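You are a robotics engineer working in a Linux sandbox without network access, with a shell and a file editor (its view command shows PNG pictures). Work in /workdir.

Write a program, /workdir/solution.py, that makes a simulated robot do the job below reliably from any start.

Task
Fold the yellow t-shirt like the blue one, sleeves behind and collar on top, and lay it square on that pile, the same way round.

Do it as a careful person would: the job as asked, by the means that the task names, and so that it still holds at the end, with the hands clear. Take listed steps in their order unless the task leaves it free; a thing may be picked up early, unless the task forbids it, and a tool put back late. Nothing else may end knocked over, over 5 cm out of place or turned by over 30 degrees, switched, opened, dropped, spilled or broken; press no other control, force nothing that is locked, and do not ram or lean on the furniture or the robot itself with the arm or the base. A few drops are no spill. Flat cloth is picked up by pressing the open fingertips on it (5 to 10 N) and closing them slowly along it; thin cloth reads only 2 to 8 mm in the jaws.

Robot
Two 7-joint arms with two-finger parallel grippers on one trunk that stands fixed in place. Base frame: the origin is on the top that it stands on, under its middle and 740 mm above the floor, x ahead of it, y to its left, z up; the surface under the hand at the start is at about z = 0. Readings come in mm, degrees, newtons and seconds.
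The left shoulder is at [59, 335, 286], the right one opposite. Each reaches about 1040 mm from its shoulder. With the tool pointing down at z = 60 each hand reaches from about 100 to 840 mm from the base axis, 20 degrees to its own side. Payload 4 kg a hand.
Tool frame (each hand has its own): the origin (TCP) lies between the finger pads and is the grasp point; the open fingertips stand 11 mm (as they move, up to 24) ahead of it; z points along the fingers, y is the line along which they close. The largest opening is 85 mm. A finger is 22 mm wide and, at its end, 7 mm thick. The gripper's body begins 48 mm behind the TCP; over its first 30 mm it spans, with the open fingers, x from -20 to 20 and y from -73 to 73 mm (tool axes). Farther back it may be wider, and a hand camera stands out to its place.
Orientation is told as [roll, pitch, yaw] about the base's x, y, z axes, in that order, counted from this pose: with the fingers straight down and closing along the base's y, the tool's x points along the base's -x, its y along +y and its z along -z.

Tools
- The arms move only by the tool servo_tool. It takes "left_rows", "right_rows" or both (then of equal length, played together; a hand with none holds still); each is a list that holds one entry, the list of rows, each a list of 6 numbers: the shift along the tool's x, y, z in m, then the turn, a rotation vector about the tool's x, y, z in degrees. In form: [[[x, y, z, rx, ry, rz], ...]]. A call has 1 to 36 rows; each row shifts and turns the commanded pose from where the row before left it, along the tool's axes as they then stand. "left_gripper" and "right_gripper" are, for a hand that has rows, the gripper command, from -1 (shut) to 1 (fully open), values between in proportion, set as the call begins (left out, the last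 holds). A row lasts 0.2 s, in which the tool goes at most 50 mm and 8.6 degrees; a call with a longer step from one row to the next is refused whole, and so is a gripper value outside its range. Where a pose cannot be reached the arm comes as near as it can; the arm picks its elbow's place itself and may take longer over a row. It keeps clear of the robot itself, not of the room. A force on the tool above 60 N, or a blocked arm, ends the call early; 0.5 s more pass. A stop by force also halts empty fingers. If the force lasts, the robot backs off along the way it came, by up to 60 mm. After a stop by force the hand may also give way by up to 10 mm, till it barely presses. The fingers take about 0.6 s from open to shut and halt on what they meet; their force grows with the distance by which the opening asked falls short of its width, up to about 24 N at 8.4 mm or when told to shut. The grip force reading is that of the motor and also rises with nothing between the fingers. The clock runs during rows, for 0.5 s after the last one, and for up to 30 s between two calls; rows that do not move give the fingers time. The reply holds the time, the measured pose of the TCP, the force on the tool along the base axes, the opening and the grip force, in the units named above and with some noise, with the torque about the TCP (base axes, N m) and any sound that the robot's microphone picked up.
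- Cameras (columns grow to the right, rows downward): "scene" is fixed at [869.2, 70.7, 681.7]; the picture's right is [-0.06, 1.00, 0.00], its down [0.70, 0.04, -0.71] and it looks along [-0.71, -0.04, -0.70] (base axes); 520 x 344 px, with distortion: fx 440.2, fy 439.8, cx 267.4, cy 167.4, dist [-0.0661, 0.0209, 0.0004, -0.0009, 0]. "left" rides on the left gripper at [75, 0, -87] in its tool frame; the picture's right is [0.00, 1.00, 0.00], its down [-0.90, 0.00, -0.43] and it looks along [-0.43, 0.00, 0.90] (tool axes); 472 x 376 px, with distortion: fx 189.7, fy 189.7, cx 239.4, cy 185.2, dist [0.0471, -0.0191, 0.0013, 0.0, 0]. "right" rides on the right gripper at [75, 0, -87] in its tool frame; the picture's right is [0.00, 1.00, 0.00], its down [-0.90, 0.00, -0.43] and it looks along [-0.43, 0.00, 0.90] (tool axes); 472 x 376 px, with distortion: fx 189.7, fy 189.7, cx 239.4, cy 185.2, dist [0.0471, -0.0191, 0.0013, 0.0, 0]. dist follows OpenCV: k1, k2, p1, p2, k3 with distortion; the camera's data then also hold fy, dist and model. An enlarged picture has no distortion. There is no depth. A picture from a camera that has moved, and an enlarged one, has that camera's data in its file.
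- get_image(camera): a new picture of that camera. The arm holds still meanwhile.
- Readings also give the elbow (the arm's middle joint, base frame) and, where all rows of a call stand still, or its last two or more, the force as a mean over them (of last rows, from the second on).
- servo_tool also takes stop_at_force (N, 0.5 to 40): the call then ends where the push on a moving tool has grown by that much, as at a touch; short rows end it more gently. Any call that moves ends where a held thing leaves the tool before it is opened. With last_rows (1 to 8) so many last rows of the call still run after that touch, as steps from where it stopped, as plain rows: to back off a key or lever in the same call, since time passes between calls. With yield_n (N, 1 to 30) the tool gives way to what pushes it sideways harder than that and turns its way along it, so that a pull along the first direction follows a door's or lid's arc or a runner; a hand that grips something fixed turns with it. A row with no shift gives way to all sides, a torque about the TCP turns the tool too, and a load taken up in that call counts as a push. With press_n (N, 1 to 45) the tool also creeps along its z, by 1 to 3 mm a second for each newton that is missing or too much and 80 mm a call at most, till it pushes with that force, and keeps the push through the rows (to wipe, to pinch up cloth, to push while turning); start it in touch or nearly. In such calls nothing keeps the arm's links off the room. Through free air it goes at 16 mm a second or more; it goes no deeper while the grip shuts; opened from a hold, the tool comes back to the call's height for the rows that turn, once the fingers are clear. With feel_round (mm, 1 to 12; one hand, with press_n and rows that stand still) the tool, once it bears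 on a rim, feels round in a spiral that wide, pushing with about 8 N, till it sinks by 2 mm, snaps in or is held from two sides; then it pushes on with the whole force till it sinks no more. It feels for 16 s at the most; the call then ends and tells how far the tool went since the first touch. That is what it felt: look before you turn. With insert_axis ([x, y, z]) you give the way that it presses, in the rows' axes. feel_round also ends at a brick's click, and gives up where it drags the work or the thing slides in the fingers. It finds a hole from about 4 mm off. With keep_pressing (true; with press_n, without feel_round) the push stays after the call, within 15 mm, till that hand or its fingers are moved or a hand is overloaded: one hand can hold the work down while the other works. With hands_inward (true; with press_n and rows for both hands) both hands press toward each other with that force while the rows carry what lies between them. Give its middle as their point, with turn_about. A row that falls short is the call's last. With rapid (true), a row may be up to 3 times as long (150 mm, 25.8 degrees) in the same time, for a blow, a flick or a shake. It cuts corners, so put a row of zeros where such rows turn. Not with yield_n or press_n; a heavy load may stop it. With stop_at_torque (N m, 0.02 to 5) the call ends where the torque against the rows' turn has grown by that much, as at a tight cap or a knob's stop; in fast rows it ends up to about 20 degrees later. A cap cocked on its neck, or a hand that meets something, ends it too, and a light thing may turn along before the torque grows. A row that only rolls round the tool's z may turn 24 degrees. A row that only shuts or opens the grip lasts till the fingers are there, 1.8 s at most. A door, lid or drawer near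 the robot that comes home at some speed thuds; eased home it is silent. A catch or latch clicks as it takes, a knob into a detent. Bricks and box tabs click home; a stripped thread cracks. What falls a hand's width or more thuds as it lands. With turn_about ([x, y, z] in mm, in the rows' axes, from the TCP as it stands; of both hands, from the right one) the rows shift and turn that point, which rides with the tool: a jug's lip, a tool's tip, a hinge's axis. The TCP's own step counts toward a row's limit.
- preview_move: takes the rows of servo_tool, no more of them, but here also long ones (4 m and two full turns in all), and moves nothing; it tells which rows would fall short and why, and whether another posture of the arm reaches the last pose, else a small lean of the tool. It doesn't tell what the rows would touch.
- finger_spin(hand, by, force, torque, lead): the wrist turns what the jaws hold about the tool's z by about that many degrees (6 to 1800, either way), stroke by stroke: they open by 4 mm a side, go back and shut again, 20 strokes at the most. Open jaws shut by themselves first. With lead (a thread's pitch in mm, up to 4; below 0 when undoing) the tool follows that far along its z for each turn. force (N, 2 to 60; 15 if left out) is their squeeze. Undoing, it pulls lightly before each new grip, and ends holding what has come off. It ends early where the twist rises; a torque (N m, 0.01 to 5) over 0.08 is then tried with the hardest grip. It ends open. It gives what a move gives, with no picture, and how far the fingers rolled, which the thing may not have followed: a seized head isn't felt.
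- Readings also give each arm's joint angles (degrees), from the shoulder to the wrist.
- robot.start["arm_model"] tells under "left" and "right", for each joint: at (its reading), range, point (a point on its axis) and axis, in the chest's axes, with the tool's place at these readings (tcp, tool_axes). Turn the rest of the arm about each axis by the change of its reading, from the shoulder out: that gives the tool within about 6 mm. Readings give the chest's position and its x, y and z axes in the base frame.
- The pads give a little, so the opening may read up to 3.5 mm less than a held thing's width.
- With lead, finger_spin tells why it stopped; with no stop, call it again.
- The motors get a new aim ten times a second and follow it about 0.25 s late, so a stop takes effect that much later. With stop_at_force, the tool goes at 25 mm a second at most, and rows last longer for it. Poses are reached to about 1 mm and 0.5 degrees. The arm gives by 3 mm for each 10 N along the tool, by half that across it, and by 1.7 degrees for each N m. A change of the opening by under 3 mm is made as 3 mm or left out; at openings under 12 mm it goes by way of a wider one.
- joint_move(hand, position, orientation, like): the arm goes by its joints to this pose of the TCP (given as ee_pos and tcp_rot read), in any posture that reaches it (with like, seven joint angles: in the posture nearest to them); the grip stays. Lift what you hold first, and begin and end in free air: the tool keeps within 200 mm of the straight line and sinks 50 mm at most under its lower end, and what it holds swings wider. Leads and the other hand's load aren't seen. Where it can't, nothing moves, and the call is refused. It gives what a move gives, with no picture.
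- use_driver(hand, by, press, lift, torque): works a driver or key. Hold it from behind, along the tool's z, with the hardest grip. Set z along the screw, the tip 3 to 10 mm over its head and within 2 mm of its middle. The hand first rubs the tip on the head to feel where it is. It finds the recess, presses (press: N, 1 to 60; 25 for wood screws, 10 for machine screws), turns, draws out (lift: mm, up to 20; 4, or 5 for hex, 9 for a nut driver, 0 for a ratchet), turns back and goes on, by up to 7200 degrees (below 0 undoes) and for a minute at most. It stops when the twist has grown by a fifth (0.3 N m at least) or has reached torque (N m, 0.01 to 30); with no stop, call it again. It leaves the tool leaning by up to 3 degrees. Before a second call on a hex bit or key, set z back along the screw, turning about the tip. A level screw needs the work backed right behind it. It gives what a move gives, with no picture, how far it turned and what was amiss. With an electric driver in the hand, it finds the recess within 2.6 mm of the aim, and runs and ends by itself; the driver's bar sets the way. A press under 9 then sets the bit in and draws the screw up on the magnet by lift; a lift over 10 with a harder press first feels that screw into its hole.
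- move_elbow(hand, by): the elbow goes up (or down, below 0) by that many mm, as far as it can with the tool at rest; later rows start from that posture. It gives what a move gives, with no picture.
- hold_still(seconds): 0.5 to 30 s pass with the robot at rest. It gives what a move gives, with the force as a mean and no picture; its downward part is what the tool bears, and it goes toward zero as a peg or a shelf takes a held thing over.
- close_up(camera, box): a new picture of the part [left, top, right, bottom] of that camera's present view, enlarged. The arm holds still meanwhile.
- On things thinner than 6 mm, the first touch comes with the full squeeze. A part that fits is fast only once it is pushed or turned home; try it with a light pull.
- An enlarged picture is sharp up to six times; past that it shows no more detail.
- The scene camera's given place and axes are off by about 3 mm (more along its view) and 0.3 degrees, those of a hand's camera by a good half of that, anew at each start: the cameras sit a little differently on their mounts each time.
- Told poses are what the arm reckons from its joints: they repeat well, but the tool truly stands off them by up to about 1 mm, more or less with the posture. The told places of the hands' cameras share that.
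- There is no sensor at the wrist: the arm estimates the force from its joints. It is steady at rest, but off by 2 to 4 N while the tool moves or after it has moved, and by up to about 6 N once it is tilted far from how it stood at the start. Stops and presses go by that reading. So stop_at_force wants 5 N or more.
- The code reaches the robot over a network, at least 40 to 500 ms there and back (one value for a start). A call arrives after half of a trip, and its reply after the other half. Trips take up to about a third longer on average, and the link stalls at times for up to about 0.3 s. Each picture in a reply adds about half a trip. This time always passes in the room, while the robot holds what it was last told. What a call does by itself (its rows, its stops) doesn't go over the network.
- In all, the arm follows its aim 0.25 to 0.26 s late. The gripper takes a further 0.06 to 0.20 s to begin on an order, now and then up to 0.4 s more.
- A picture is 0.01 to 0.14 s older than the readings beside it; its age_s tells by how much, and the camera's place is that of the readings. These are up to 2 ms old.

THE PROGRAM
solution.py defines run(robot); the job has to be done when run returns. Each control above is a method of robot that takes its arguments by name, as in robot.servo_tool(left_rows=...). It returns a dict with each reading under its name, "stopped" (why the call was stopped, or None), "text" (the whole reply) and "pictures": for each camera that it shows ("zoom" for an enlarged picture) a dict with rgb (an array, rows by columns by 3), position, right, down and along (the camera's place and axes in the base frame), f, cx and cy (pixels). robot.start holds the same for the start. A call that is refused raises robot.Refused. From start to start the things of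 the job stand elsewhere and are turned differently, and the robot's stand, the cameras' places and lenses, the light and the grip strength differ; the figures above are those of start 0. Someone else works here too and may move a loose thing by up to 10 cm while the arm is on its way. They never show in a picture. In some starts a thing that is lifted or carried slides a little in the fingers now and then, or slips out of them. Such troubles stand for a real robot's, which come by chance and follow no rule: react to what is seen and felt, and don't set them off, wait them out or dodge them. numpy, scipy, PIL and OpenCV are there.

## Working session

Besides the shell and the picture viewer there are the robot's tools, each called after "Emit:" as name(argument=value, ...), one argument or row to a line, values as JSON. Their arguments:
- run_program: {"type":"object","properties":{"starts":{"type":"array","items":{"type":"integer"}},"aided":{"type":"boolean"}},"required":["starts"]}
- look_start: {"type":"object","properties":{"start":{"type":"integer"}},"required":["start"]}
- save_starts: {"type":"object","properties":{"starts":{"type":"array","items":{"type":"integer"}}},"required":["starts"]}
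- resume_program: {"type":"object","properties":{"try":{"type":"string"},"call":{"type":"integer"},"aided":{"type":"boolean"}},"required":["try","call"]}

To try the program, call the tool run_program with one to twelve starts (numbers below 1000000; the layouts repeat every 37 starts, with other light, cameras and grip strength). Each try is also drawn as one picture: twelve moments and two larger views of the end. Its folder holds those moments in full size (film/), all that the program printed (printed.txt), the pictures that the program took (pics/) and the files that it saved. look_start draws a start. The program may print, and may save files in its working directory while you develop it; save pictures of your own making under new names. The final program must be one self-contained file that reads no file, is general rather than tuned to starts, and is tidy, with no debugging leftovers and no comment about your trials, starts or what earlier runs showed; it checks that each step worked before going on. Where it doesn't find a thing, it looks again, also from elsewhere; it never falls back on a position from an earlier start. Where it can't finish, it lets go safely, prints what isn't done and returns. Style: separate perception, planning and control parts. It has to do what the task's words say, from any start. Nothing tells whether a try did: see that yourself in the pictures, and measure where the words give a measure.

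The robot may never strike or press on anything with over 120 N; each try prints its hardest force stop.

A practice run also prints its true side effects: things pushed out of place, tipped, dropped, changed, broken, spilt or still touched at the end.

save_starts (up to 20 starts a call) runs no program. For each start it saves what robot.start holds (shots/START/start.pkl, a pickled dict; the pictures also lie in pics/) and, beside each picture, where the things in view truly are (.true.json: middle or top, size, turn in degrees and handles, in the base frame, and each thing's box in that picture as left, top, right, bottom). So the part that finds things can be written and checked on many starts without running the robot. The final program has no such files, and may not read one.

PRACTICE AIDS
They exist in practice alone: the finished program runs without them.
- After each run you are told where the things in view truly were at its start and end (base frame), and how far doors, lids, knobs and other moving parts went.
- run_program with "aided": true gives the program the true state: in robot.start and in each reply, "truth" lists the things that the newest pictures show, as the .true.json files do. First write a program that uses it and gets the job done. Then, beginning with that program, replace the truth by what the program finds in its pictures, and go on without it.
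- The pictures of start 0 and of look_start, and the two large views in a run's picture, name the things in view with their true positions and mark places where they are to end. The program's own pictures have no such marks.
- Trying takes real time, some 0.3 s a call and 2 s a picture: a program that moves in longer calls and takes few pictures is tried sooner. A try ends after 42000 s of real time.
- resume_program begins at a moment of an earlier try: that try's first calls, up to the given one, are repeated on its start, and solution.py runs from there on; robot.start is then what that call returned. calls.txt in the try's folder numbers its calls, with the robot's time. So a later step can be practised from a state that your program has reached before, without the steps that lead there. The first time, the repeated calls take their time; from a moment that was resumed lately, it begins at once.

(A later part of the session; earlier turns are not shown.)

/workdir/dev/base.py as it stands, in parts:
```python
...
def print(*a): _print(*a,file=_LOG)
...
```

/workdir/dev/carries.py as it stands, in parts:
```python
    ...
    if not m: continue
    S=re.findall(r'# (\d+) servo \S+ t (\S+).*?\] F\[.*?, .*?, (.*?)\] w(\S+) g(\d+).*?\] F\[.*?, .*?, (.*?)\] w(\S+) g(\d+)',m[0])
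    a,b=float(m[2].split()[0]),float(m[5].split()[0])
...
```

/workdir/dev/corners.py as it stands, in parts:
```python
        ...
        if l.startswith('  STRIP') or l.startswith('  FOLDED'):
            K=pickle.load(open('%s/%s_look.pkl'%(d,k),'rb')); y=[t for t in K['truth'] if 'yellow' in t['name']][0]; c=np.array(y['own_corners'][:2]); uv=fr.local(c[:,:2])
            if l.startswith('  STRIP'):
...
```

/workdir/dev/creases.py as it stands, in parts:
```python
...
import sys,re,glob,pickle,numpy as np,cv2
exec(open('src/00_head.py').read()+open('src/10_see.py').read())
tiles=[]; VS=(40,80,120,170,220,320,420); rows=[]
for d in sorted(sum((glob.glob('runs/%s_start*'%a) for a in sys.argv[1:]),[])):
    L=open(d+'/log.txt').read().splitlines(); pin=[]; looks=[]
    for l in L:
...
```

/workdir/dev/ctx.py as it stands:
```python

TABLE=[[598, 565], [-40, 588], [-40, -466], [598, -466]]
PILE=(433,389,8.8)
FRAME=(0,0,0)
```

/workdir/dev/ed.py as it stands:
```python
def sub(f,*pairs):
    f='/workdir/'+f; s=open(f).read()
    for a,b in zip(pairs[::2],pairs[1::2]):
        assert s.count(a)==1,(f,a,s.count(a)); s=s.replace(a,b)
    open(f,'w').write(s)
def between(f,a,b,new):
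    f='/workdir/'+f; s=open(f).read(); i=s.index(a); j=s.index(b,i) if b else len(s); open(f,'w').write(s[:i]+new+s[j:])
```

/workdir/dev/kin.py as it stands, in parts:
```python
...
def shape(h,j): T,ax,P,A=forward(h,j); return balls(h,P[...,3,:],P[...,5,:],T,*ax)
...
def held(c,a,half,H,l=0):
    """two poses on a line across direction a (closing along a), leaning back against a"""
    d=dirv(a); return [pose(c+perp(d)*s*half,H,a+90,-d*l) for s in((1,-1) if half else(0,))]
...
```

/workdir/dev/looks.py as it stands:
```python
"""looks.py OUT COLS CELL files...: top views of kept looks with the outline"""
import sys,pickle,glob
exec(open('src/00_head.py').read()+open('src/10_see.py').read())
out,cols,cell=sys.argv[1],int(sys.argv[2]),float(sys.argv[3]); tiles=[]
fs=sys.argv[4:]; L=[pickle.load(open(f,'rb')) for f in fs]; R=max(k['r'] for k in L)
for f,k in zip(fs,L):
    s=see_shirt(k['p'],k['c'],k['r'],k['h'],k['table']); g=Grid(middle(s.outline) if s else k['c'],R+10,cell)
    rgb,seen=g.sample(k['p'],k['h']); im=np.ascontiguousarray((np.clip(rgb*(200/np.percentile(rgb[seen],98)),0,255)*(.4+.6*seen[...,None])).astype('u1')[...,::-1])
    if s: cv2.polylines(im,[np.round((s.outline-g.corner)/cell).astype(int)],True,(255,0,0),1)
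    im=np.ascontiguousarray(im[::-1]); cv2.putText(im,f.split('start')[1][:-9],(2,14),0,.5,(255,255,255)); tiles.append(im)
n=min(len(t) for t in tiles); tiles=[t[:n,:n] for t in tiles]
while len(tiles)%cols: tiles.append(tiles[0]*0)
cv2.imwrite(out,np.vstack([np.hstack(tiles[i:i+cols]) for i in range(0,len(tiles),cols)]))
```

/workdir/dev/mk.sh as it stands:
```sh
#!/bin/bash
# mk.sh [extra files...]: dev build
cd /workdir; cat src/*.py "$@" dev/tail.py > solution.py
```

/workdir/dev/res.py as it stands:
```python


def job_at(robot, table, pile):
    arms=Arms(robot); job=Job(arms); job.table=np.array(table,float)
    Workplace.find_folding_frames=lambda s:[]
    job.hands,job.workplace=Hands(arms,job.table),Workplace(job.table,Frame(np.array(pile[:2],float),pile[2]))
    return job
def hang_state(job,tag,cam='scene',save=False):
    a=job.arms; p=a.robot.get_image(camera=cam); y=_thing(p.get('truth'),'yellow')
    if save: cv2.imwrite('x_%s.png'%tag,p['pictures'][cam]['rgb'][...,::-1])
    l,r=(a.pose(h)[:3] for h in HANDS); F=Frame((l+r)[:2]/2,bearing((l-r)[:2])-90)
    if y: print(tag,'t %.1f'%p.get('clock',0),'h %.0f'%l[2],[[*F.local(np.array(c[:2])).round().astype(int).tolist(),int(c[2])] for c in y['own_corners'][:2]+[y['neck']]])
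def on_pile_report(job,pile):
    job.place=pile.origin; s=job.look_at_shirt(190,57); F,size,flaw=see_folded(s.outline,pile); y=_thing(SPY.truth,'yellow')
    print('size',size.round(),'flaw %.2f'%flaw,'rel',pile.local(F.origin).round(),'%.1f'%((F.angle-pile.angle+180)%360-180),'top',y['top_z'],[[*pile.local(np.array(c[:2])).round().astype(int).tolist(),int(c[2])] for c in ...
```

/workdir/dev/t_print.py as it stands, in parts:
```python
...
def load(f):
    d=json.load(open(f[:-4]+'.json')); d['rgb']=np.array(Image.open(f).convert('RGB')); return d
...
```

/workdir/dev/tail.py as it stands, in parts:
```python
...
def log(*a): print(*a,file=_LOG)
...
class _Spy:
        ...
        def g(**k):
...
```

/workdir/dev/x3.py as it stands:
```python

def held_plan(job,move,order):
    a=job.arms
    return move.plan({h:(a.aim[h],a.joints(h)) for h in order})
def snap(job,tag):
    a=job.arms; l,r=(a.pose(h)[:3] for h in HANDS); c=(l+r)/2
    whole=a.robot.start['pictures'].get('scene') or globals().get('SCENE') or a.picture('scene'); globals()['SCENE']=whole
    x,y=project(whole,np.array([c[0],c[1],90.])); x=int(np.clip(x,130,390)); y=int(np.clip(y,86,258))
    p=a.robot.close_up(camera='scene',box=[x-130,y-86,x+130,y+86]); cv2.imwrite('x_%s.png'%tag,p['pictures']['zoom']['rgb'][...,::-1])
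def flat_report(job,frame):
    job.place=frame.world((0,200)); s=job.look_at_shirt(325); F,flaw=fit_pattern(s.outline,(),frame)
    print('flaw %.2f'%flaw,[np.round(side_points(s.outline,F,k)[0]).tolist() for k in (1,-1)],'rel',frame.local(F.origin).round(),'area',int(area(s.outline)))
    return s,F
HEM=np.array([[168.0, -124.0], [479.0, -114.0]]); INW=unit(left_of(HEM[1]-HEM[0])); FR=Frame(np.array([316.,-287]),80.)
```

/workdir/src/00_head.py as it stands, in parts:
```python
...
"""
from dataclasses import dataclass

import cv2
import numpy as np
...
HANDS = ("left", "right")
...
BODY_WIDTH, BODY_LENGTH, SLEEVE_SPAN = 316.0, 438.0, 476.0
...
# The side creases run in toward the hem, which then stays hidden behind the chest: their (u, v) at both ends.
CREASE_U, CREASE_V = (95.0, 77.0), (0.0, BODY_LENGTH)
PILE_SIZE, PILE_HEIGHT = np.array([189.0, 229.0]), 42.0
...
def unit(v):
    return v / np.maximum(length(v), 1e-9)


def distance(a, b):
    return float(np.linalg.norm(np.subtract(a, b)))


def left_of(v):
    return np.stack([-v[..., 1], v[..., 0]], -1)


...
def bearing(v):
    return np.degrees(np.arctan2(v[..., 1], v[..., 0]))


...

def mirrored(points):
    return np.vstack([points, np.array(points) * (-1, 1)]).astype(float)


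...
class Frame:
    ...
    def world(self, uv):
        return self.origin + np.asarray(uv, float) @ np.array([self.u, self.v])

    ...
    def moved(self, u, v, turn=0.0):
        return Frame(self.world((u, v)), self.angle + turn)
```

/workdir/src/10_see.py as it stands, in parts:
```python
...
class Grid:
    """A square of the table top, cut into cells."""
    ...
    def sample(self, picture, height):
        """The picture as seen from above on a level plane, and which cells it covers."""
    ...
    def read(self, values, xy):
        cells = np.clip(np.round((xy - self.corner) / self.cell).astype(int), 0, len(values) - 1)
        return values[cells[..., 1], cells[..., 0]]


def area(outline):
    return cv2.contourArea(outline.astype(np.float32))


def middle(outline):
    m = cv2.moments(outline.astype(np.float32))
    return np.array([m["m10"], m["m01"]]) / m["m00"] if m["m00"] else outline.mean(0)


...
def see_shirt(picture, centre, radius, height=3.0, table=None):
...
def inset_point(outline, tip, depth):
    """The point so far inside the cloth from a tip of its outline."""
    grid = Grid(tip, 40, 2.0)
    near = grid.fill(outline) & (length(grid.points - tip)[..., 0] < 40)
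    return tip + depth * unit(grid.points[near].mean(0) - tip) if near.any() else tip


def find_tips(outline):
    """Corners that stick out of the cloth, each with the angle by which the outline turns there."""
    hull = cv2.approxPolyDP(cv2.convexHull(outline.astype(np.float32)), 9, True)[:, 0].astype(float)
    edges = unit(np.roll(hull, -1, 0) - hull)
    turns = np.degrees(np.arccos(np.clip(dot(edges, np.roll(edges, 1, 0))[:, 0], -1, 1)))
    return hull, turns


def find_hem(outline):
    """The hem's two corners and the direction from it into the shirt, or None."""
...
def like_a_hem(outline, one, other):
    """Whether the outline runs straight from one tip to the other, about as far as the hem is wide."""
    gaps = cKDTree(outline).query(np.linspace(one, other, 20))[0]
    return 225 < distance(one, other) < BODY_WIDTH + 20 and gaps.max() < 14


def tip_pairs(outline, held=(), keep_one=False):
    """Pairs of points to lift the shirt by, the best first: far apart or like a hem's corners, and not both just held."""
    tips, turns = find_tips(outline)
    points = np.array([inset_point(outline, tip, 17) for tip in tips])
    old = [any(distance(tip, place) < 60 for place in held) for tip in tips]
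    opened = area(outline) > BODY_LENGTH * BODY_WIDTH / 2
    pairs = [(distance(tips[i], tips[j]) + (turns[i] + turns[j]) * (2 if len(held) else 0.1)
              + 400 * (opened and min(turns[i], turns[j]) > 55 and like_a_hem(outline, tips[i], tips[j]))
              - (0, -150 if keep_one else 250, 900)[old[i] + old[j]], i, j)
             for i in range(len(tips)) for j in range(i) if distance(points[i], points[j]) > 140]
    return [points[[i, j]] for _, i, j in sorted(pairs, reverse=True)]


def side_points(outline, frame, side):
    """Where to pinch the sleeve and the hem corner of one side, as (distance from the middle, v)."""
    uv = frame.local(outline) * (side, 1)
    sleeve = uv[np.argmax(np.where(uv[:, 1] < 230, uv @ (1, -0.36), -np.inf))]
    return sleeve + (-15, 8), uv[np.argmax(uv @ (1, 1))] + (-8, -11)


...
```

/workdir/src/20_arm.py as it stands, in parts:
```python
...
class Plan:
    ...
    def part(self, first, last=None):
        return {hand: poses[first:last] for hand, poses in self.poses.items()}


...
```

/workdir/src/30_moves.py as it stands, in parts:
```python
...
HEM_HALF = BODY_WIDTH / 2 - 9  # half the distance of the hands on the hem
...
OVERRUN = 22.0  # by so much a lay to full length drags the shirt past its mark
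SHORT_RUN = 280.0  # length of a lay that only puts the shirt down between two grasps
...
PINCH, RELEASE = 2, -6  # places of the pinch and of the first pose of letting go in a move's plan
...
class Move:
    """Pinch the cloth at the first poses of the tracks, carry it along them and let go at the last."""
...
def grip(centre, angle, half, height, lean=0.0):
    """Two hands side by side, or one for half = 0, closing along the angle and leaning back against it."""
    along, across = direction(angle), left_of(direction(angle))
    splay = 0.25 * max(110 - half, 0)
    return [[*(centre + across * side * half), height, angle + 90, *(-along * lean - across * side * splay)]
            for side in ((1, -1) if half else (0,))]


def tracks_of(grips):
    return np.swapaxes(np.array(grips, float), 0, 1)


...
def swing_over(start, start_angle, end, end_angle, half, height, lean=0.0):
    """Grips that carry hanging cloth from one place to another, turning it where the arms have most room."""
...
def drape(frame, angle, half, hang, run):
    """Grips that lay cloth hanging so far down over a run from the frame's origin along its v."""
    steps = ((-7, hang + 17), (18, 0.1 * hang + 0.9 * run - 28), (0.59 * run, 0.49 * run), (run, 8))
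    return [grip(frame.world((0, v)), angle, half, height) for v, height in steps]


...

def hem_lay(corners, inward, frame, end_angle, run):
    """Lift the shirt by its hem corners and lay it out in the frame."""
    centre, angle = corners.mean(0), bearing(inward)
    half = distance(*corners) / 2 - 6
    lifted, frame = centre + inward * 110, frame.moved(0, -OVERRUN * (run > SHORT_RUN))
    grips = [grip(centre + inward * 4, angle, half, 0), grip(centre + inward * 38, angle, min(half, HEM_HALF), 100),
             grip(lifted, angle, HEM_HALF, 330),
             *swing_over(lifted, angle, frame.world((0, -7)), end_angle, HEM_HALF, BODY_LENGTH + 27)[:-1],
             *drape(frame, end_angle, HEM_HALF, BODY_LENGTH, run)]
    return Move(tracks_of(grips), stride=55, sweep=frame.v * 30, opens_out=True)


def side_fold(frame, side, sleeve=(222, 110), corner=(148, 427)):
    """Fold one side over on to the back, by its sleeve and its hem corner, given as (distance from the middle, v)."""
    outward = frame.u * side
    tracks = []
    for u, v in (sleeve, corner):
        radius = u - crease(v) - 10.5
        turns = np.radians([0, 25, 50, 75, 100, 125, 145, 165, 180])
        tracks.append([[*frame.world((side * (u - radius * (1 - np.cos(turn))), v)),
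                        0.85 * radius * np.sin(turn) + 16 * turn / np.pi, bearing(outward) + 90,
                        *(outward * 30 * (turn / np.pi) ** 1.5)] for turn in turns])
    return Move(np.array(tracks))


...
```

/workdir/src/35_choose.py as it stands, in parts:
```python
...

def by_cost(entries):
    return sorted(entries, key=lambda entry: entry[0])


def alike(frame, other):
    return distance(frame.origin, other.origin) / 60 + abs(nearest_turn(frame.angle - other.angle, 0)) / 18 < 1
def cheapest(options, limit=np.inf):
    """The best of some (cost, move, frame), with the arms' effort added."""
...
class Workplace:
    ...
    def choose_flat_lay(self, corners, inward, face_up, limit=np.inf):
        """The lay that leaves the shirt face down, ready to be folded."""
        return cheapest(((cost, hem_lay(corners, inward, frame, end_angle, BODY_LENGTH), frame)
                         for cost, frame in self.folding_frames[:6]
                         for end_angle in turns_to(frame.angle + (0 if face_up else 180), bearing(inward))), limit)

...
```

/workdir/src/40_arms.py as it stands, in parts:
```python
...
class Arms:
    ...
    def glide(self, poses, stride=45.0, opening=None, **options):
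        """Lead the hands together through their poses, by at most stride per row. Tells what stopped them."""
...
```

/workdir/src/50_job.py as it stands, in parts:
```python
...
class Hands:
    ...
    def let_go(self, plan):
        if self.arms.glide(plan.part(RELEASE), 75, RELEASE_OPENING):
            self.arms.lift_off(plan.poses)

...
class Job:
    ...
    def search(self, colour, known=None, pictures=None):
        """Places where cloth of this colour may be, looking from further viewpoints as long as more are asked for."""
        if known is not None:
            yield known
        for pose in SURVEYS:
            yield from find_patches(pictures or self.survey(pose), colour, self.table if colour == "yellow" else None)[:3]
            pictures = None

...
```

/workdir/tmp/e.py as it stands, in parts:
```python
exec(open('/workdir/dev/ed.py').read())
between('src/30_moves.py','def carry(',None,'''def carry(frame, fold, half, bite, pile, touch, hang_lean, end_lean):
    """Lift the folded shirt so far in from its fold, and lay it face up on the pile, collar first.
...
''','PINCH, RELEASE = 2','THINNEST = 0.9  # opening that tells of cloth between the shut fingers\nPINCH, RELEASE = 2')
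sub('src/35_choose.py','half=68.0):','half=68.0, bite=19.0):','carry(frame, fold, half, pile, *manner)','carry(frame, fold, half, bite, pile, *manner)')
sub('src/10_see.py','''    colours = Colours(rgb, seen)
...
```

View /workdir/tmp/a.png

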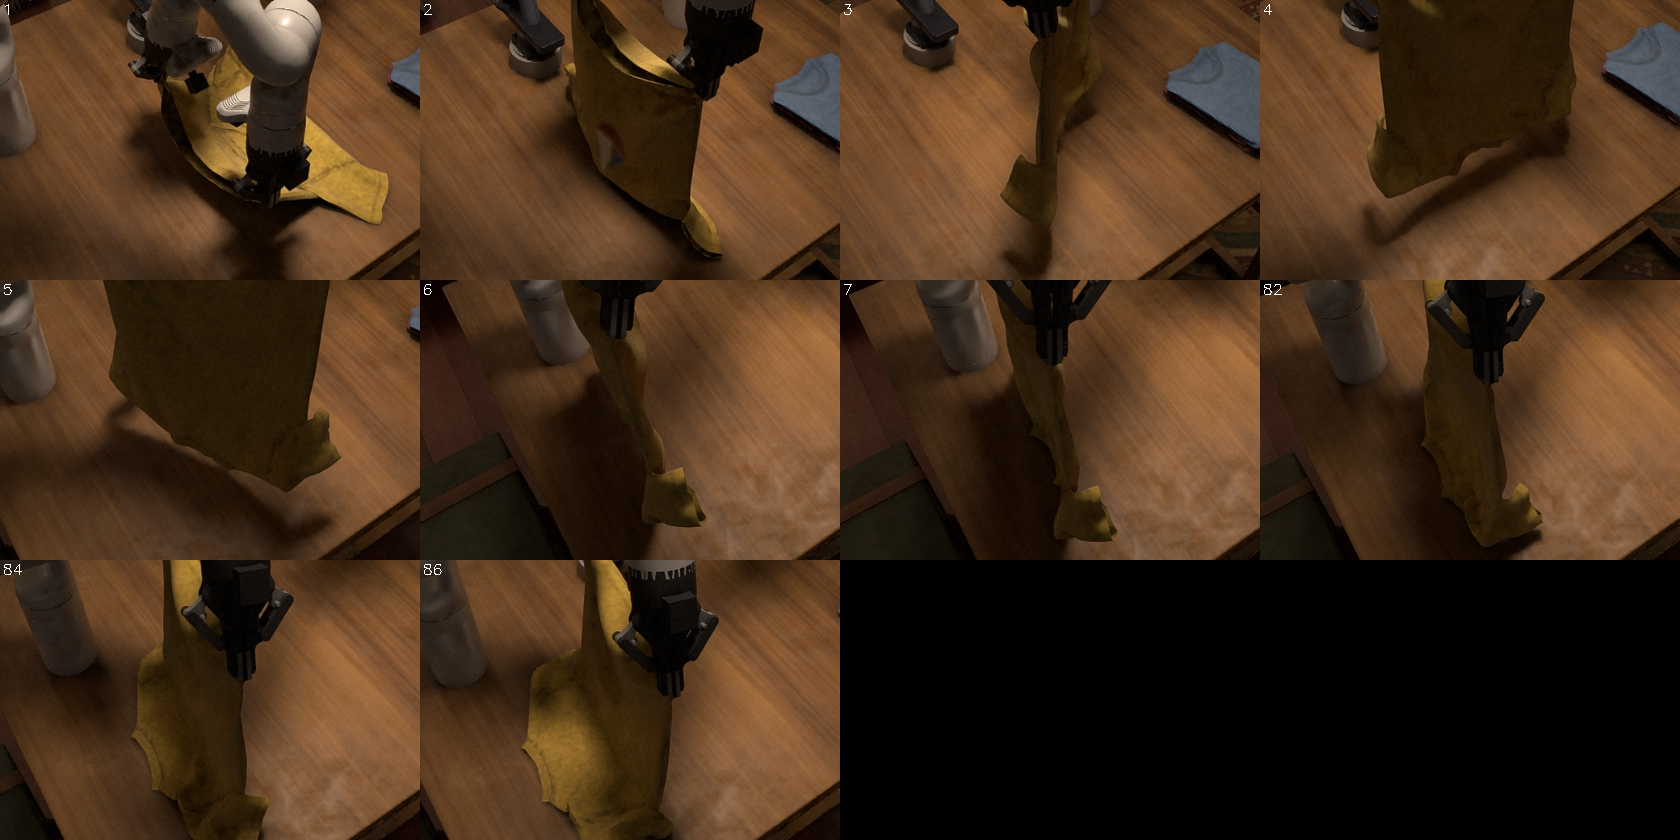

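```bash
cd /workdir && cat > dev/x4.py <<'E'
def hem_lay2(corners, inward, frame, end_angle, run, back):
    centre, angle = corners.mean(0), bearing(inward)
    half = distance(*corners) / 2 - 6
    lifted, frame = centre + inward * 110, frame.moved(0, -OVERRUN * (run > SHORT_RUN))
    grips = [grip(centre + inward * 4, angle, half, 0), grip(centre + inward * 38, angle, min(half, HEM_HALF), 100),
             grip(lifted, angle, HEM_HALF, 330),
             *swing_over(lifted, angle, frame.world((0, back[0][0])), end_angle, HEM_HALF, BODY_LENGTH + 27),
             *[grip(frame.world((0,v)),end_angle,HEM_HALF,h) for v,h in back[1:]],
             *drape(frame, end_angle, HEM_HALF, BODY_LENGTH, run)]
    return Move(tracks_of(grips), stride=55, sweep=frame.v * 30, opens_out=True)
BACK=[(190,465),(165,420),(10,280),(-15,380)]
def run(robot):
    job=job_at(robot,TABLE,PILE); a=job.arms
    m=hem_lay2(HEM,INW,FR,-100.,BODY_LENGTH,BACK); p=held_plan(job,m,HANDS); print(p.cost)
    a.glide(p.part(1,9),55); snap(job,'1')
    a.glide(p.part(9,11),55); snap(job,'2')
    a.glide(p.part(11,RELEASE),55); job.hands.let_go(p); flat_report(job,FR)
E
dev/mk.sh dev/res.py dev/ctx.py dev/x3.py dev/x4.py
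```

```text
(no output)
```

Emit:
resume_program(
  try="028_start2173",
  call=38,
  aided=true,
)

```text
start 2173: the program ran to its end; ended at 160 s after 12 calls; force stops 0; side effects: none; picture: runs/030_start2173/film.png
truly, at the start (base frame, mm): yellow t-shirt middle [394.0, -89.0, 31.0], its own corners (two of the hem, then the upper outer ends) [[426.0, -84.0, 2.0], [398.0, -72.0, 1.0], [339.0, 2.0, 1.0], [399.0, -194.0, 2.0]], the middle of its top edge [348.0, -115.0, 2.0], 21% lying open; folded blue t-shirt middle [431.0, 388.0, 31.0], turned 98.0 degrees
truly, at the end (base frame, mm): yellow t-shirt middle [360.0, -84.0, 4.0], its own corners (two of the hem, then the upper outer ends) [[240.0, 165.0, 6.0], [546.0, 106.0, 7.0], [535.0, -189.0, 1.0], [201.0, -162.0, 1.0]], the middle of its top edge [327.0, -282.0, 2.0], 95% lying open
1.1322536804589682
flaw 0.76 [[173.0, 76.0], [209.0, 142.0]] rel [-11.  -2.] area 143886
```

```bash
cd /workdir && cat > dev/last.sh <<'E'
#!/bin/bash
# last.sh [cols]: montage of the x_ pictures and looks of the last run
cd /workdir; d=runs/$(ls runs | tail -1); i=0
for k in $d/k*_look.pkl; do i=$((i+1)); python3 dev/looks.py $d/x_z$i.png 1 1.6 $k; done
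python3 - "$d" "${1:-4}" <<'P'
import sys,glob,cv2,numpy as np
fs=sorted(glob.glob(sys.argv[1]+'/x_*.png')); n=min(int(sys.argv[2]),len(fs)); T=[]
for f in fs:
    im=cv2.imread(f); s=400/max(im.shape[:2]); im=cv2.resize(im,None,fx=s,fy=s); t=np.zeros((400,400,3),'u1'); t[:im.shape[0],:im.shape[1]]=im[:400,:400]; T.append(t)
while len(T)%n: T.append(T[0]*0)
cv2.imwrite('tmp/a.png',np.vstack([np.hstack(T[i:i+n]) for i in range(0,len(T),n)]))
P
E
chmod +x dev/last.sh; dev/last.sh
```

```text
(no output)
```

View /workdir/tmp/a.png

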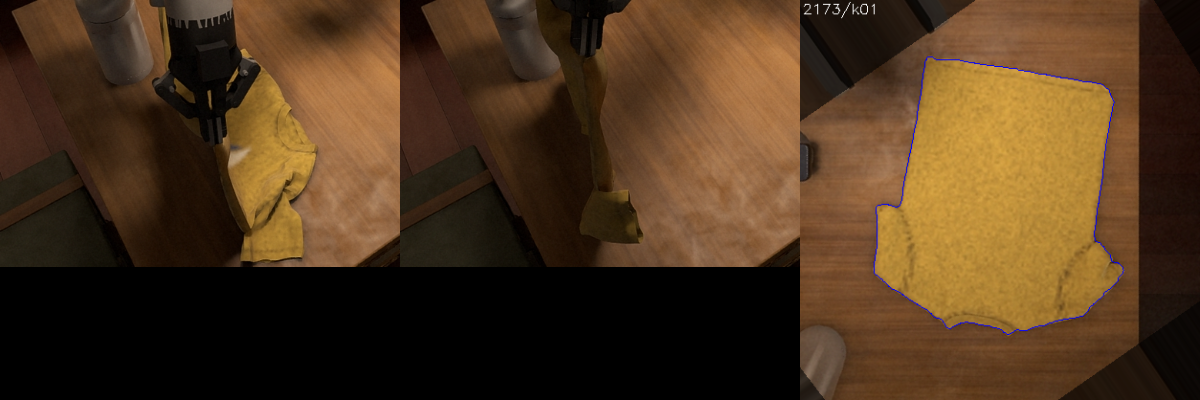

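```bash
cd /workdir && sed -i 's/^BACK=.*/BACK=[(320,465),(295,420),(30,160),(-15,300)]/' dev/x4.py && dev/mk.sh dev/res.py dev/ctx.py dev/x3.py dev/x4.py
```

```text
(no output)
```

Emit:
resume_program(
  try="028_start2173",
  call=38,
  aided=true,
)

```text
start 2173: the program ran to its end; ended at 154 s after 11 calls; force stops 0; side effects: none; picture: runs/031_start2173/film.png
truly, at the start (base frame, mm): yellow t-shirt middle [394.0, -89.0, 31.0], its own corners (two of the hem, then the upper outer ends) [[426.0, -84.0, 2.0], [398.0, -72.0, 1.0], [339.0, 2.0, 1.0], [399.0, -194.0, 2.0]], the middle of its top edge [348.0, -115.0, 2.0], 21% lying open; folded blue t-shirt middle [431.0, 388.0, 31.0], turned 98.0 degrees
truly, at the end (base frame, mm): yellow t-shirt middle [360.0, -85.0, 3.0], its own corners (two of the hem, then the upper outer ends) [[236.0, 163.0, 2.0], [546.0, 105.0, 7.0], [578.0, -236.0, 8.0], [192.0, -167.0, 1.0]], the middle of its top edge [326.0, -283.0, 2.0], 97% lying open
1.4517372802437019
flaw 0.61 [[185.0, 88.0], [230.0, 106.0]] rel [-17.  -3.] area 147111
```

```bash
cd /workdir && dev/last.sh
```

```text
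(no output)
```

View /workdir/tmp/a.png

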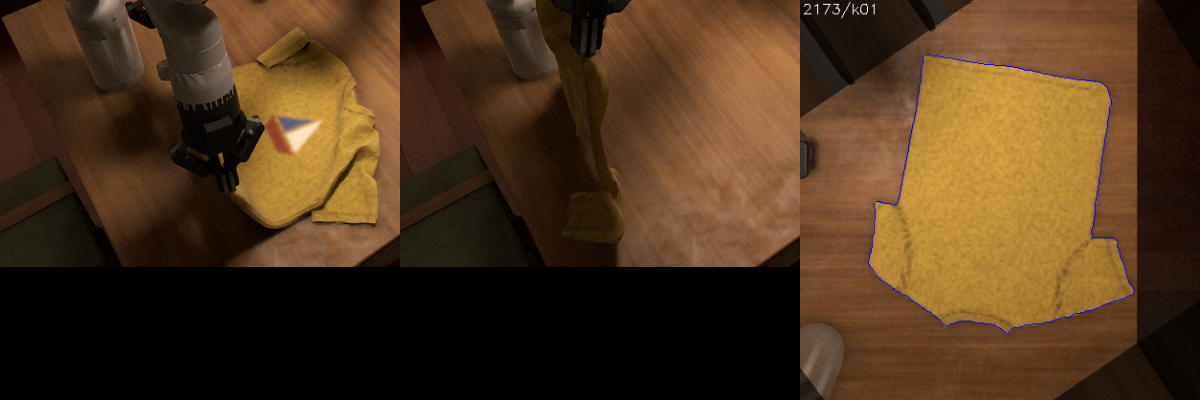

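```bash
cd /workdir && cat > dev/x4.py <<'E'
def hem_lay2(corners, inward, frame, end_angle, run, roll):
    centre, angle = corners.mean(0), bearing(inward)
    half = distance(*corners) / 2 - 6
    lifted, frame = centre + inward * roll[-1][0], frame.moved(0, -OVERRUN * (run > SHORT_RUN))
    grips = [grip(centre + inward * 4, angle, half, 0), grip(centre + inward * 38, angle, min(half, HEM_HALF), 100),
             *[grip(centre+inward*v,angle,HEM_HALF,h) for v,h in roll],
             *swing_over(lifted, angle, frame.world((0, -7)), end_angle, HEM_HALF, BODY_LENGTH + 27)[:-1],
             *drape(frame, end_angle, HEM_HALF, BODY_LENGTH, run)]
    return Move(tracks_of(grips), stride=55, sweep=frame.v * 30, opens_out=True)
ROLL=[(60,230),(380,230),(390,400)]
def run(robot):
    job=job_at(robot,TABLE,PILE); a=job.arms
    m=hem_lay2(HEM,INW,FR,-100.,BODY_LENGTH,ROLL); p=held_plan(job,m,HANDS); print(p.cost)
    a.glide(p.part(1,3),55); snap(job,'1')
    a.glide(p.part(3,4),55); snap(job,'2')
    a.glide(p.part(4,9),55); snap(job,'3')
    a.glide(p.part(9,RELEASE),55); job.hands.let_go(p); flat_report(job,FR)
E
dev/mk.sh dev/res.py dev/ctx.py dev/x3.py dev/x4.py
```

```text
(no output)
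```

Emit:
resume_program(
  try="028_start2173",
  call=38,
  aided=true,
)

```text
start 2173: the program ran to its end; ended at 157 s after 15 calls; force stops 0; side effects: none; picture: runs/032_start2173/film.png
truly, at the start (base frame, mm): yellow t-shirt middle [394.0, -89.0, 31.0], its own corners (two of the hem, then the upper outer ends) [[426.0, -84.0, 2.0], [398.0, -72.0, 1.0], [339.0, 2.0, 1.0], [399.0, -194.0, 2.0]], the middle of its top edge [348.0, -115.0, 2.0], 21% lying open; folded blue t-shirt middle [431.0, 388.0, 31.0], turned 98.0 degrees
truly, at the end (base frame, mm): yellow t-shirt middle [361.0, -83.0, 3.0], its own corners (two of the hem, then the upper outer ends) [[236.0, 164.0, 2.0], [546.0, 108.0, 7.0], [576.0, -232.0, 9.0], [110.0, -165.0, 6.0]], the middle of its top edge [328.0, -281.0, 2.0], 99% lying open
1.8743816879373516
flaw 0.46 [[229.0, 103.0], [230.0, 109.0]] rel [-15.  -1.] area 148924
```

```bash
cd /workdir && dev/last.sh
```

```text
(no output)
```

View /workdir/tmp/a.png

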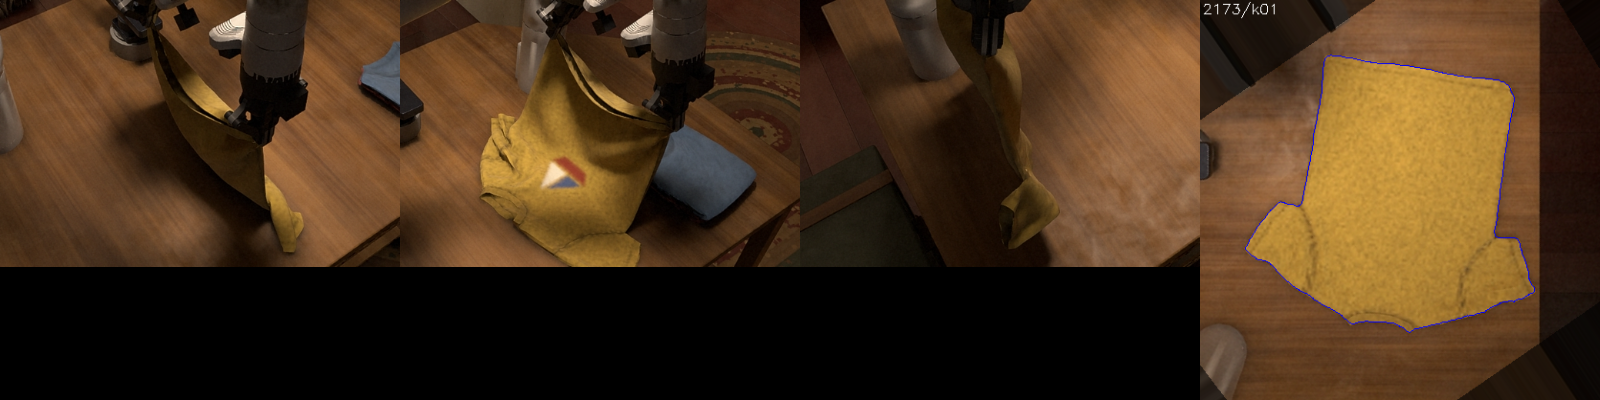

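```bash
cd /workdir
cat > dev/shakes.py <<'E'
"""shakes.py OUT COLS CELL RUNDIR:FIRST-LAST ...: looks with the points pinched next"""
import sys,pickle,glob,re
exec(open('src/00_head.py').read()+open('src/10_see.py').read())
out,cols,cell=sys.argv[1],int(sys.argv[2]),float(sys.argv[3]); tiles=[]
for arg in sys.argv[4:]:
    d,r=arg.split(':'); lo,hi=map(int,r.split('-')); L=open(d+'/log.txt').read()
    for m in re.finditer(r'SHIRT k(\d+)(.*?)(?=SHIRT k|\Z)',L,re.S):
        if not lo<=int(m[1])<=hi or ('== take' not in m[2] and m.end()<len(L)): continue
        k=pickle.load(open('%s/k%s_look.pkl'%(d,m[1]),'rb')); s=see_shirt(k['p'],k['c'],k['r'],k['h'],k['table']); g=Grid(middle(s.outline) if s else k['c'],300,cell)
        rgb,seen=g.sample(k['p'],k['h']); im=np.ascontiguousarray((np.clip(rgb*(230/np.percentile(rgb[seen],98)),0,255)*(.4+.6*seen[...,None])).astype('u1')[...,::-1])
        t=re.search(r'== take cost \S+ (.*)',m[2])
        for p in (eval(t[1]).values() if t else []): cv2.circle(im,tuple(np.round((np.array(p[:2])-g.corner)/cell).astype(int).tolist()),5,(255,0,0),2)
        y=[t for t in k['truth'] or [] if 'yellow' in t['name']]
        for i,p in enumerate(y[0]['own_corners']+[y[0]['neck']] if y else []): cv2.circle(im,tuple(np.round((np.array(p[:2])-g.corner)/cell).astype(int).tolist()),3,[(0,0,255),(0,160,0),(255,255,255)][i//2],-1)
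        w=re.findall(r' w(\S+) g(\d+)',m[2]); w=[x for x in w if float(x[0])<22]
        im=np.ascontiguousarray(im[::-1]); cv2.putText(im,d[-4:]+' k'+m[1]+' '+' '.join(x[0] for x in w[:2]),(2,14),0,.5,(255,255,255)); tiles.append(im)
while len(tiles)%cols: tiles.append(tiles[0]*0)
cv2.imwrite(out,np.vstack([np.hstack(tiles[i:i+cols]) for i in range(0,len(tiles),cols)]))
E
python3 dev/shakes.py tmp/b.png 6 2.0 runs/028_start2170:8-30 runs/028_start2178:9-30 runs/028_start2163:8-13
```

```text
(no output)
```

View /workdir/tmp/b.png

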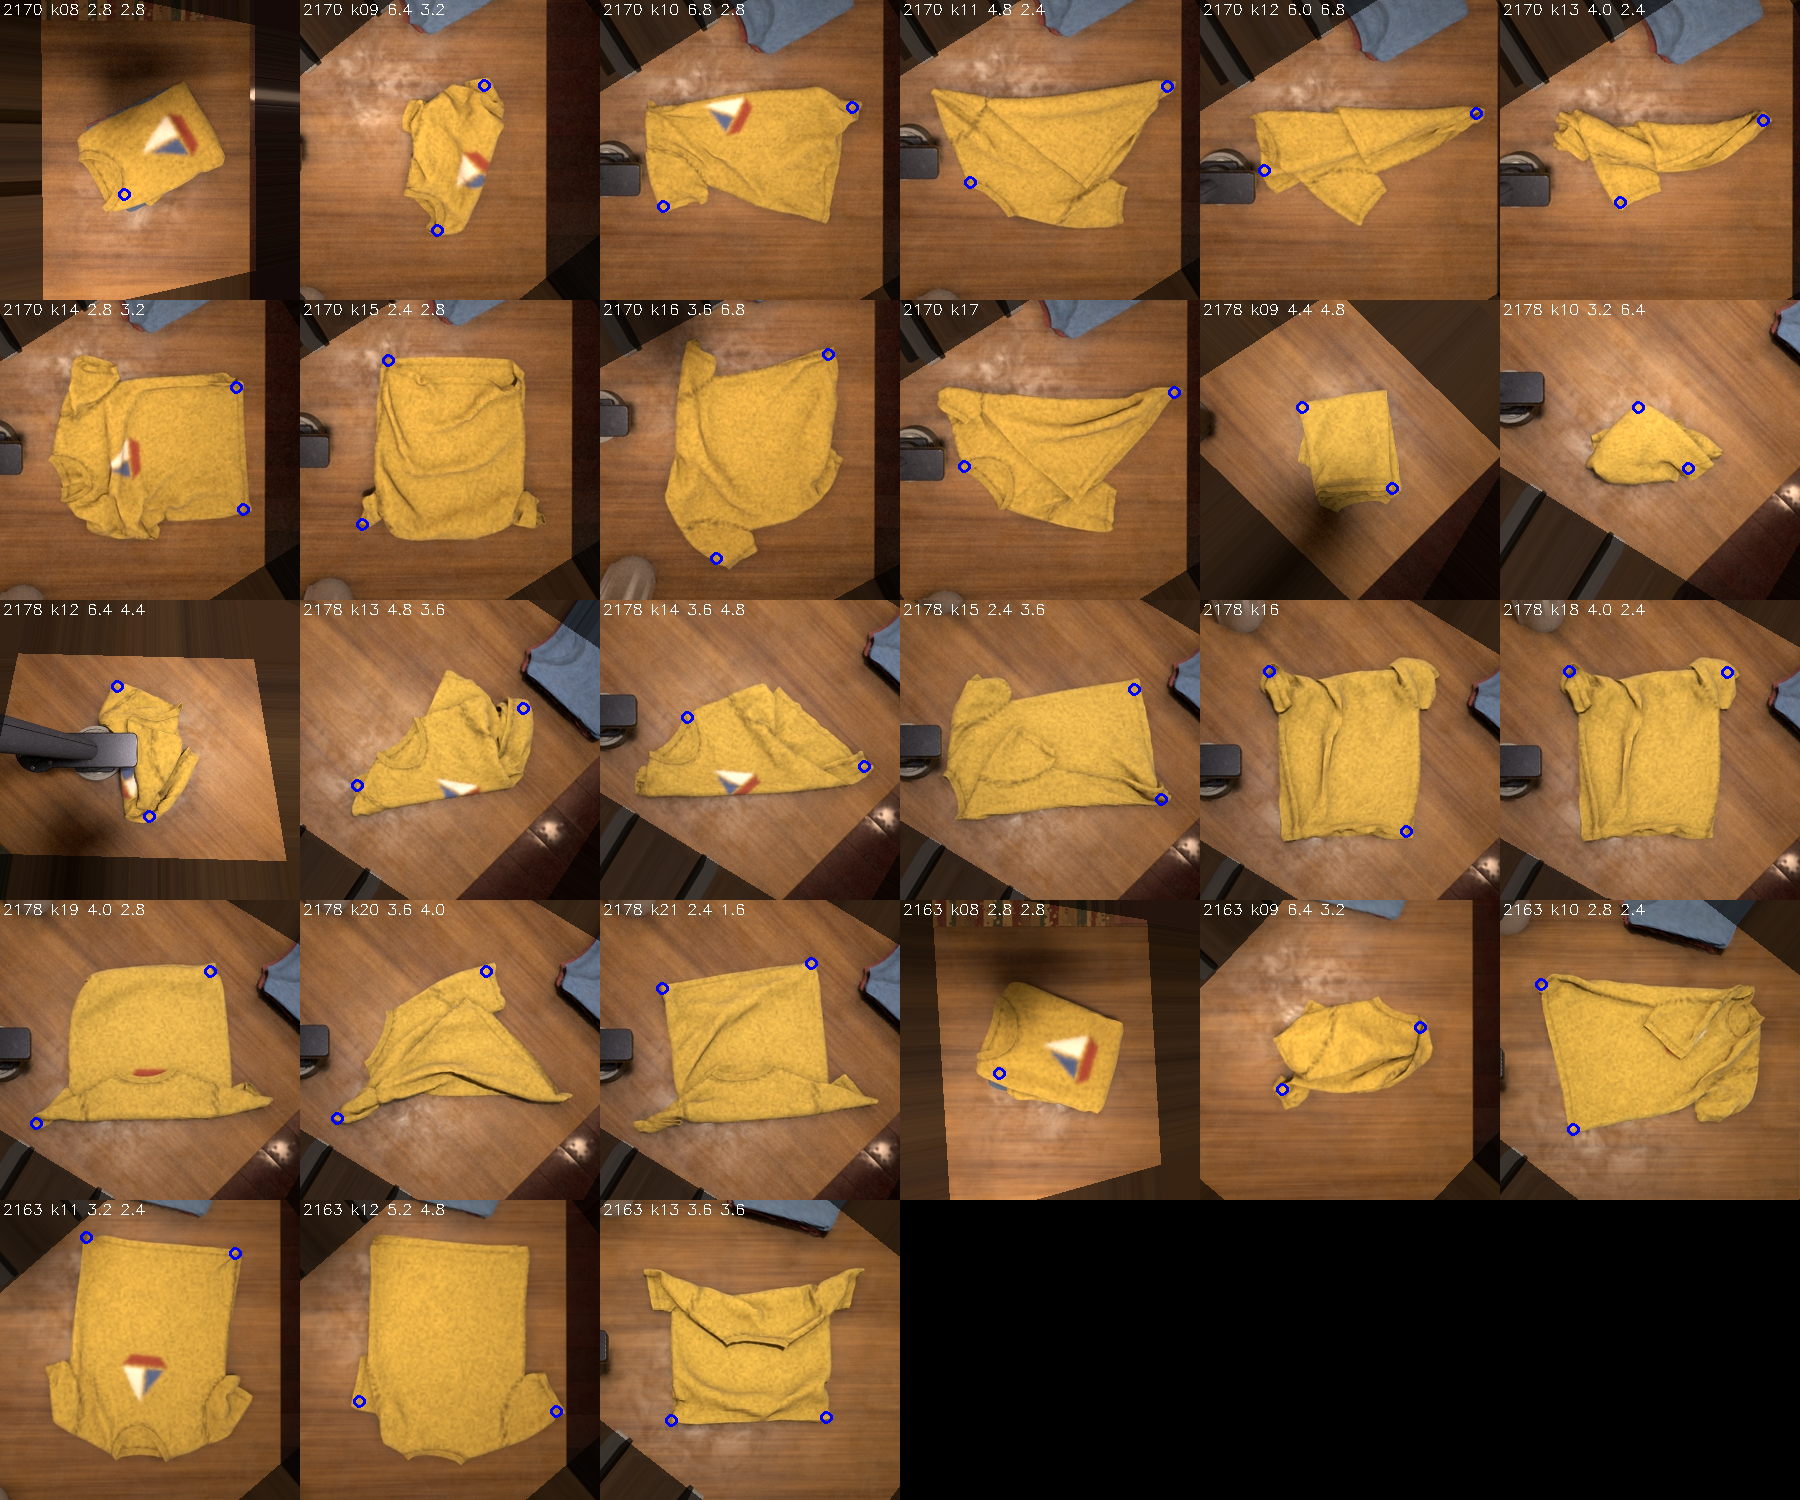

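```bash
cd /workdir && rm -rf src_bak3 && cp -r src src_bak3 && cat dev/t_plan.py && python3 - <<'E'
exec(open('dev/ed.py').read())
sub('src/00_head.py','CREASE_U, CREASE_V = (95.0, 77.0)','CREASE_U, CREASE_V = (97.0, 80.0)')
between('src/30_moves.py','def hem_lay(','def side_fold(','''def hem_lay(corners, inward, frame, end_angle, run, roll=0.0):
    """Lift the shirt by its hem corners and lay it out in the frame.

    Hanging sleeves droop toward the face that last lay down, and are caught under the shirt if it is laid on that face.
    Carrying the hem low for the length of roll turns the chest over first.
    """
    centre, angle = corners.mean(0), bearing(inward)
    half, frame = distance(*corners) / 2 - 6, frame.moved(0, -OVERRUN * (run > SHORT_RUN))
    lift = ((60, 230), (roll, 230), (roll + 10, 400)) if roll else ((110, 330),)
    grips = [grip(centre + inward * 4, angle, half, 0), grip(centre + inward * 38, angle, min(half, HEM_HALF), 100),
             *(grip(centre + inward * ahead, angle, HEM_HALF, height) for ahead, height in lift),
             *swing_over(centre + inward * lift[-1][0], angle, frame.world((0, -7)), end_angle, HEM_HALF, BODY_LENGTH + 27)[:-1],
             *drape(frame, end_angle, HEM_HALF, BODY_LENGTH, run)]
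    return Move(tracks_of(grips), stride=55, sweep=frame.v * 30, opens_out=True)


''')
sub('src/35_choose.py','''        return cheapest(((cost, hem_lay(corners, inward, frame, end_angle, BODY_LENGTH), frame)
                         for cost, frame in self.folding_frames[:6]
''','''        rolls = ((0, 0),) if face_up else ((0, 380), (2, 310), (7, 0))
        return cheapest(((cost + extra, hem_lay(corners, inward, frame, end_angle, BODY_LENGTH, roll), frame)
                         for cost, frame in self.folding_frames[:6] for extra, roll in rolls
''')
E
```

```text
import sys,pickle,time
exec(''.join(open('src/'+f).read() for f in('00_head.py','10_see.py','20_arm.py','30_moves.py','35_choose.py')))
LL=pickle.load(open('tmp/layouts.pkl','rb')); tiles=[]
for n in map(int,sys.argv[1:]):
    L=LL[n]; t=time.time(); W=Workplace(L['table'],Frame(*L['pile'])); R=W.folding_frames; T=[time.time()-t]
    im=np.zeros((260,200,3),'u1'); c=lambda q:np.round((np.asarray(q)-(-100,-650))/5).astype(int)
    cv2.fillPoly(im,[c(L['table'])],(60,60,60)); cv2.fillPoly(im,[c(W.pile.world(PILE_CORNERS))],(200,100,0))
    for f,r in FEET: cv2.circle(im,tuple(c(f).tolist()),r//5,(255,255,255),-1)
    cv2.fillPoly(im,[c(L['outline'])],(0,120,120))
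    tips=tip_pairs(L['outline'])[0]; t=time.time(); S=W.choose_spread(tips); T.append(time.time()-t)
    box=np.array([(-158,0),(158,0),(158,280),(-158,280)])
    cv2.polylines(im,[c(S.frame.world(box))],True,(0,0,255),1)
    msg='%d F %.1f %s %d | tips %.1f S %.1f/%.1f %d'%(n,R[0][0],R[0][1].origin.round(),R[0][1].angle,W.pinch_cost(tips),S.cost,S.plan.cost,S.frame.angle)
    hem=S.frame.world(mirrored([(150,10)]))
    for up in (True,False):
        t=time.time(); D=W.choose_flat_lay(hem,S.frame.v,up); msg+=' | %s D %.1f/%.1f'%('up' if up else 'dn',D.cost-R[0][0],D.plan.cost)
        if D.cost>R[0][0]+8:
            G,f=W.choose_rest(hem,S.frame.v,up,D.cost-4)
            if G.move: msg+=' G %.1f/%.1f %d'%(G.cost-R[0][0],G.plan.cost,G.frame.angle); cv2.polylines(im,[c(G.frame.world(box))],True,(0,255,0),1)
        T.append(time.time()-t)
    cv2.polylines(im,[c(R[0][1].world(PATTERN))],True,(0,255,255),1)
    print(msg,np.round(T).astype(int),flush=True)
    cv2.putText(im,str(n),(2,14),0,.5,(255,255,255)); tiles.append(im)
while len(tiles)%9: tiles.append(tiles[0]*0)
cv2.imwrite('tmp/m%s.jpg'%sys.argv[1],np.vstack([np.hstack(tiles[i:i+9]) for i in range(0,len(tiles),9)]))
```

```bash
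cd /workdir && python3 - <<'E'
exec(open('dev/ed.py').read())
between('src/10_see.py','def tip_pairs(','def side_points(','''def tip_pairs(outline, held=()):
    """Pairs of points to lift the shirt by, the best first: like a hem's corners, or else far apart.

    What hung lowest from the places just held is a corner of the shirt. Taken with the further of those places,
    it leads in a few turns to the two sleeves, from which the hem hangs free.
    """
    tips, turns = find_tips(outline)
    points = [inset_point(outline, tip, 17) for tip in tips]
    sag = apart = np.zeros(len(tips))
    if len(held):
        apart = cKDTree(held).query(tips)[0]
        sag = apart if len(held) == 1 else abs((tips - held[0]) @ left_of(unit(held[1] - held[0])))
    opened = area(outline) > BODY_LENGTH * BODY_WIDTH / 2
    pairs = []
    for i, j in permutations(range(len(tips)), 2):
        worth = distance(tips[i], tips[j]) + 0.1 * (turns[i] + turns[j])
        if opened and min(turns[i], turns[j]) > 50 and like_a_hem(outline, tips[i], tips[j]) and not 0 < apart[i] < 60:
            worth += 2000
        elif len(held):
            worth += 3 * sag[i] + turns[i] - 3 * apart[j]
        if distance(points[i], points[j]) > 140 and (sag[i], i) > (sag[j], j):
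            pairs.append((-worth, np.array([points[i], points[j]])))
    return [pair for _, pair in by_cost(pairs)]


''')
sub('src/00_head.py','from dataclasses import dataclass\n','from dataclasses import dataclass\nfrom itertools import permutations\n',
'def mirrored(points):','def by_cost(entries):\n    return sorted(entries, key=lambda entry: entry[0])\n\n\ndef mirrored(points):')
sub('src/35_choose.py','def by_cost(entries):\n    return sorted(entries, key=lambda entry: entry[0])\n\n\n','')
E
cat > dev/t_pairs.py <<'E'
"""t_pairs.py RUNDIR:FIRST-LAST ...: the pair the present rule would take"""
import sys,pickle,glob,re
exec(open('src/00_head.py').read()+open('src/10_see.py').read())
tiles=[]; cell=2.; cols=7
for arg in sys.argv[1:]:
    d,r=arg.split(':'); lo,hi=map(int,r.split('-')); L=open(d+'/log.txt').read(); held=[]
    for m in re.finditer(r'SHIRT k(\d+)(.*?)(?=SHIRT k|\Z)',L,re.S):
        if lo<=int(m[1])<=hi and '== take' in m[2]:
            k=pickle.load(open('%s/k%s_look.pkl'%(d,m[1]),'rb')); s=see_shirt(k['p'],k['c'],k['r'],k['h'],k['table']); g=Grid(middle(s.outline),280,cell)
            rgb,seen=g.sample(k['p'],k['h']); im=np.ascontiguousarray((np.clip(rgb*(230/np.percentile(rgb[seen],98)),0,255)*(.4+.6*seen[...,None])).astype('u1')[...,::-1])
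            c=lambda p:tuple(np.round((np.array(p[:2])-g.corner)/cell).astype(int).tolist())
            for p in held: cv2.circle(im,c(p),3,(255,255,255),-1)
            hem=find_hem(s.outline); P=tip_pairs(s.outline,held)
            for p in (hem[0] if hem else P[0] if P else []): cv2.circle(im,c(p),6,(0,160,0) if hem else (255,0,0),2)
            im=np.ascontiguousarray(im[::-1]); cv2.putText(im,d[-4:]+' k'+m[1],(2,14),0,.5,(255,255,255)); tiles.append(im)
        if 'servo' in m[2]:
            last=re.findall(r'servo.*',m[2])[-1]; held=[np.array(eval(q)[:2],float) for q in re.findall(r' [lr](\[.*?\])',last)] if re.search('SPREAD|PULL',m[2]) else []
while len(tiles)%cols: tiles.append(tiles[0]*0)
cv2.imwrite('tmp/b.png',np.vstack([np.hstack(tiles[i:i+cols]) for i in range(0,len(tiles),cols)]))
E
python3 dev/t_pairs.py runs/028_start2170:9-30 runs/028_start2178:10-30 runs/028_start2163:9-10 runs/028_start2163:1-1
```

```text
(no output)
```

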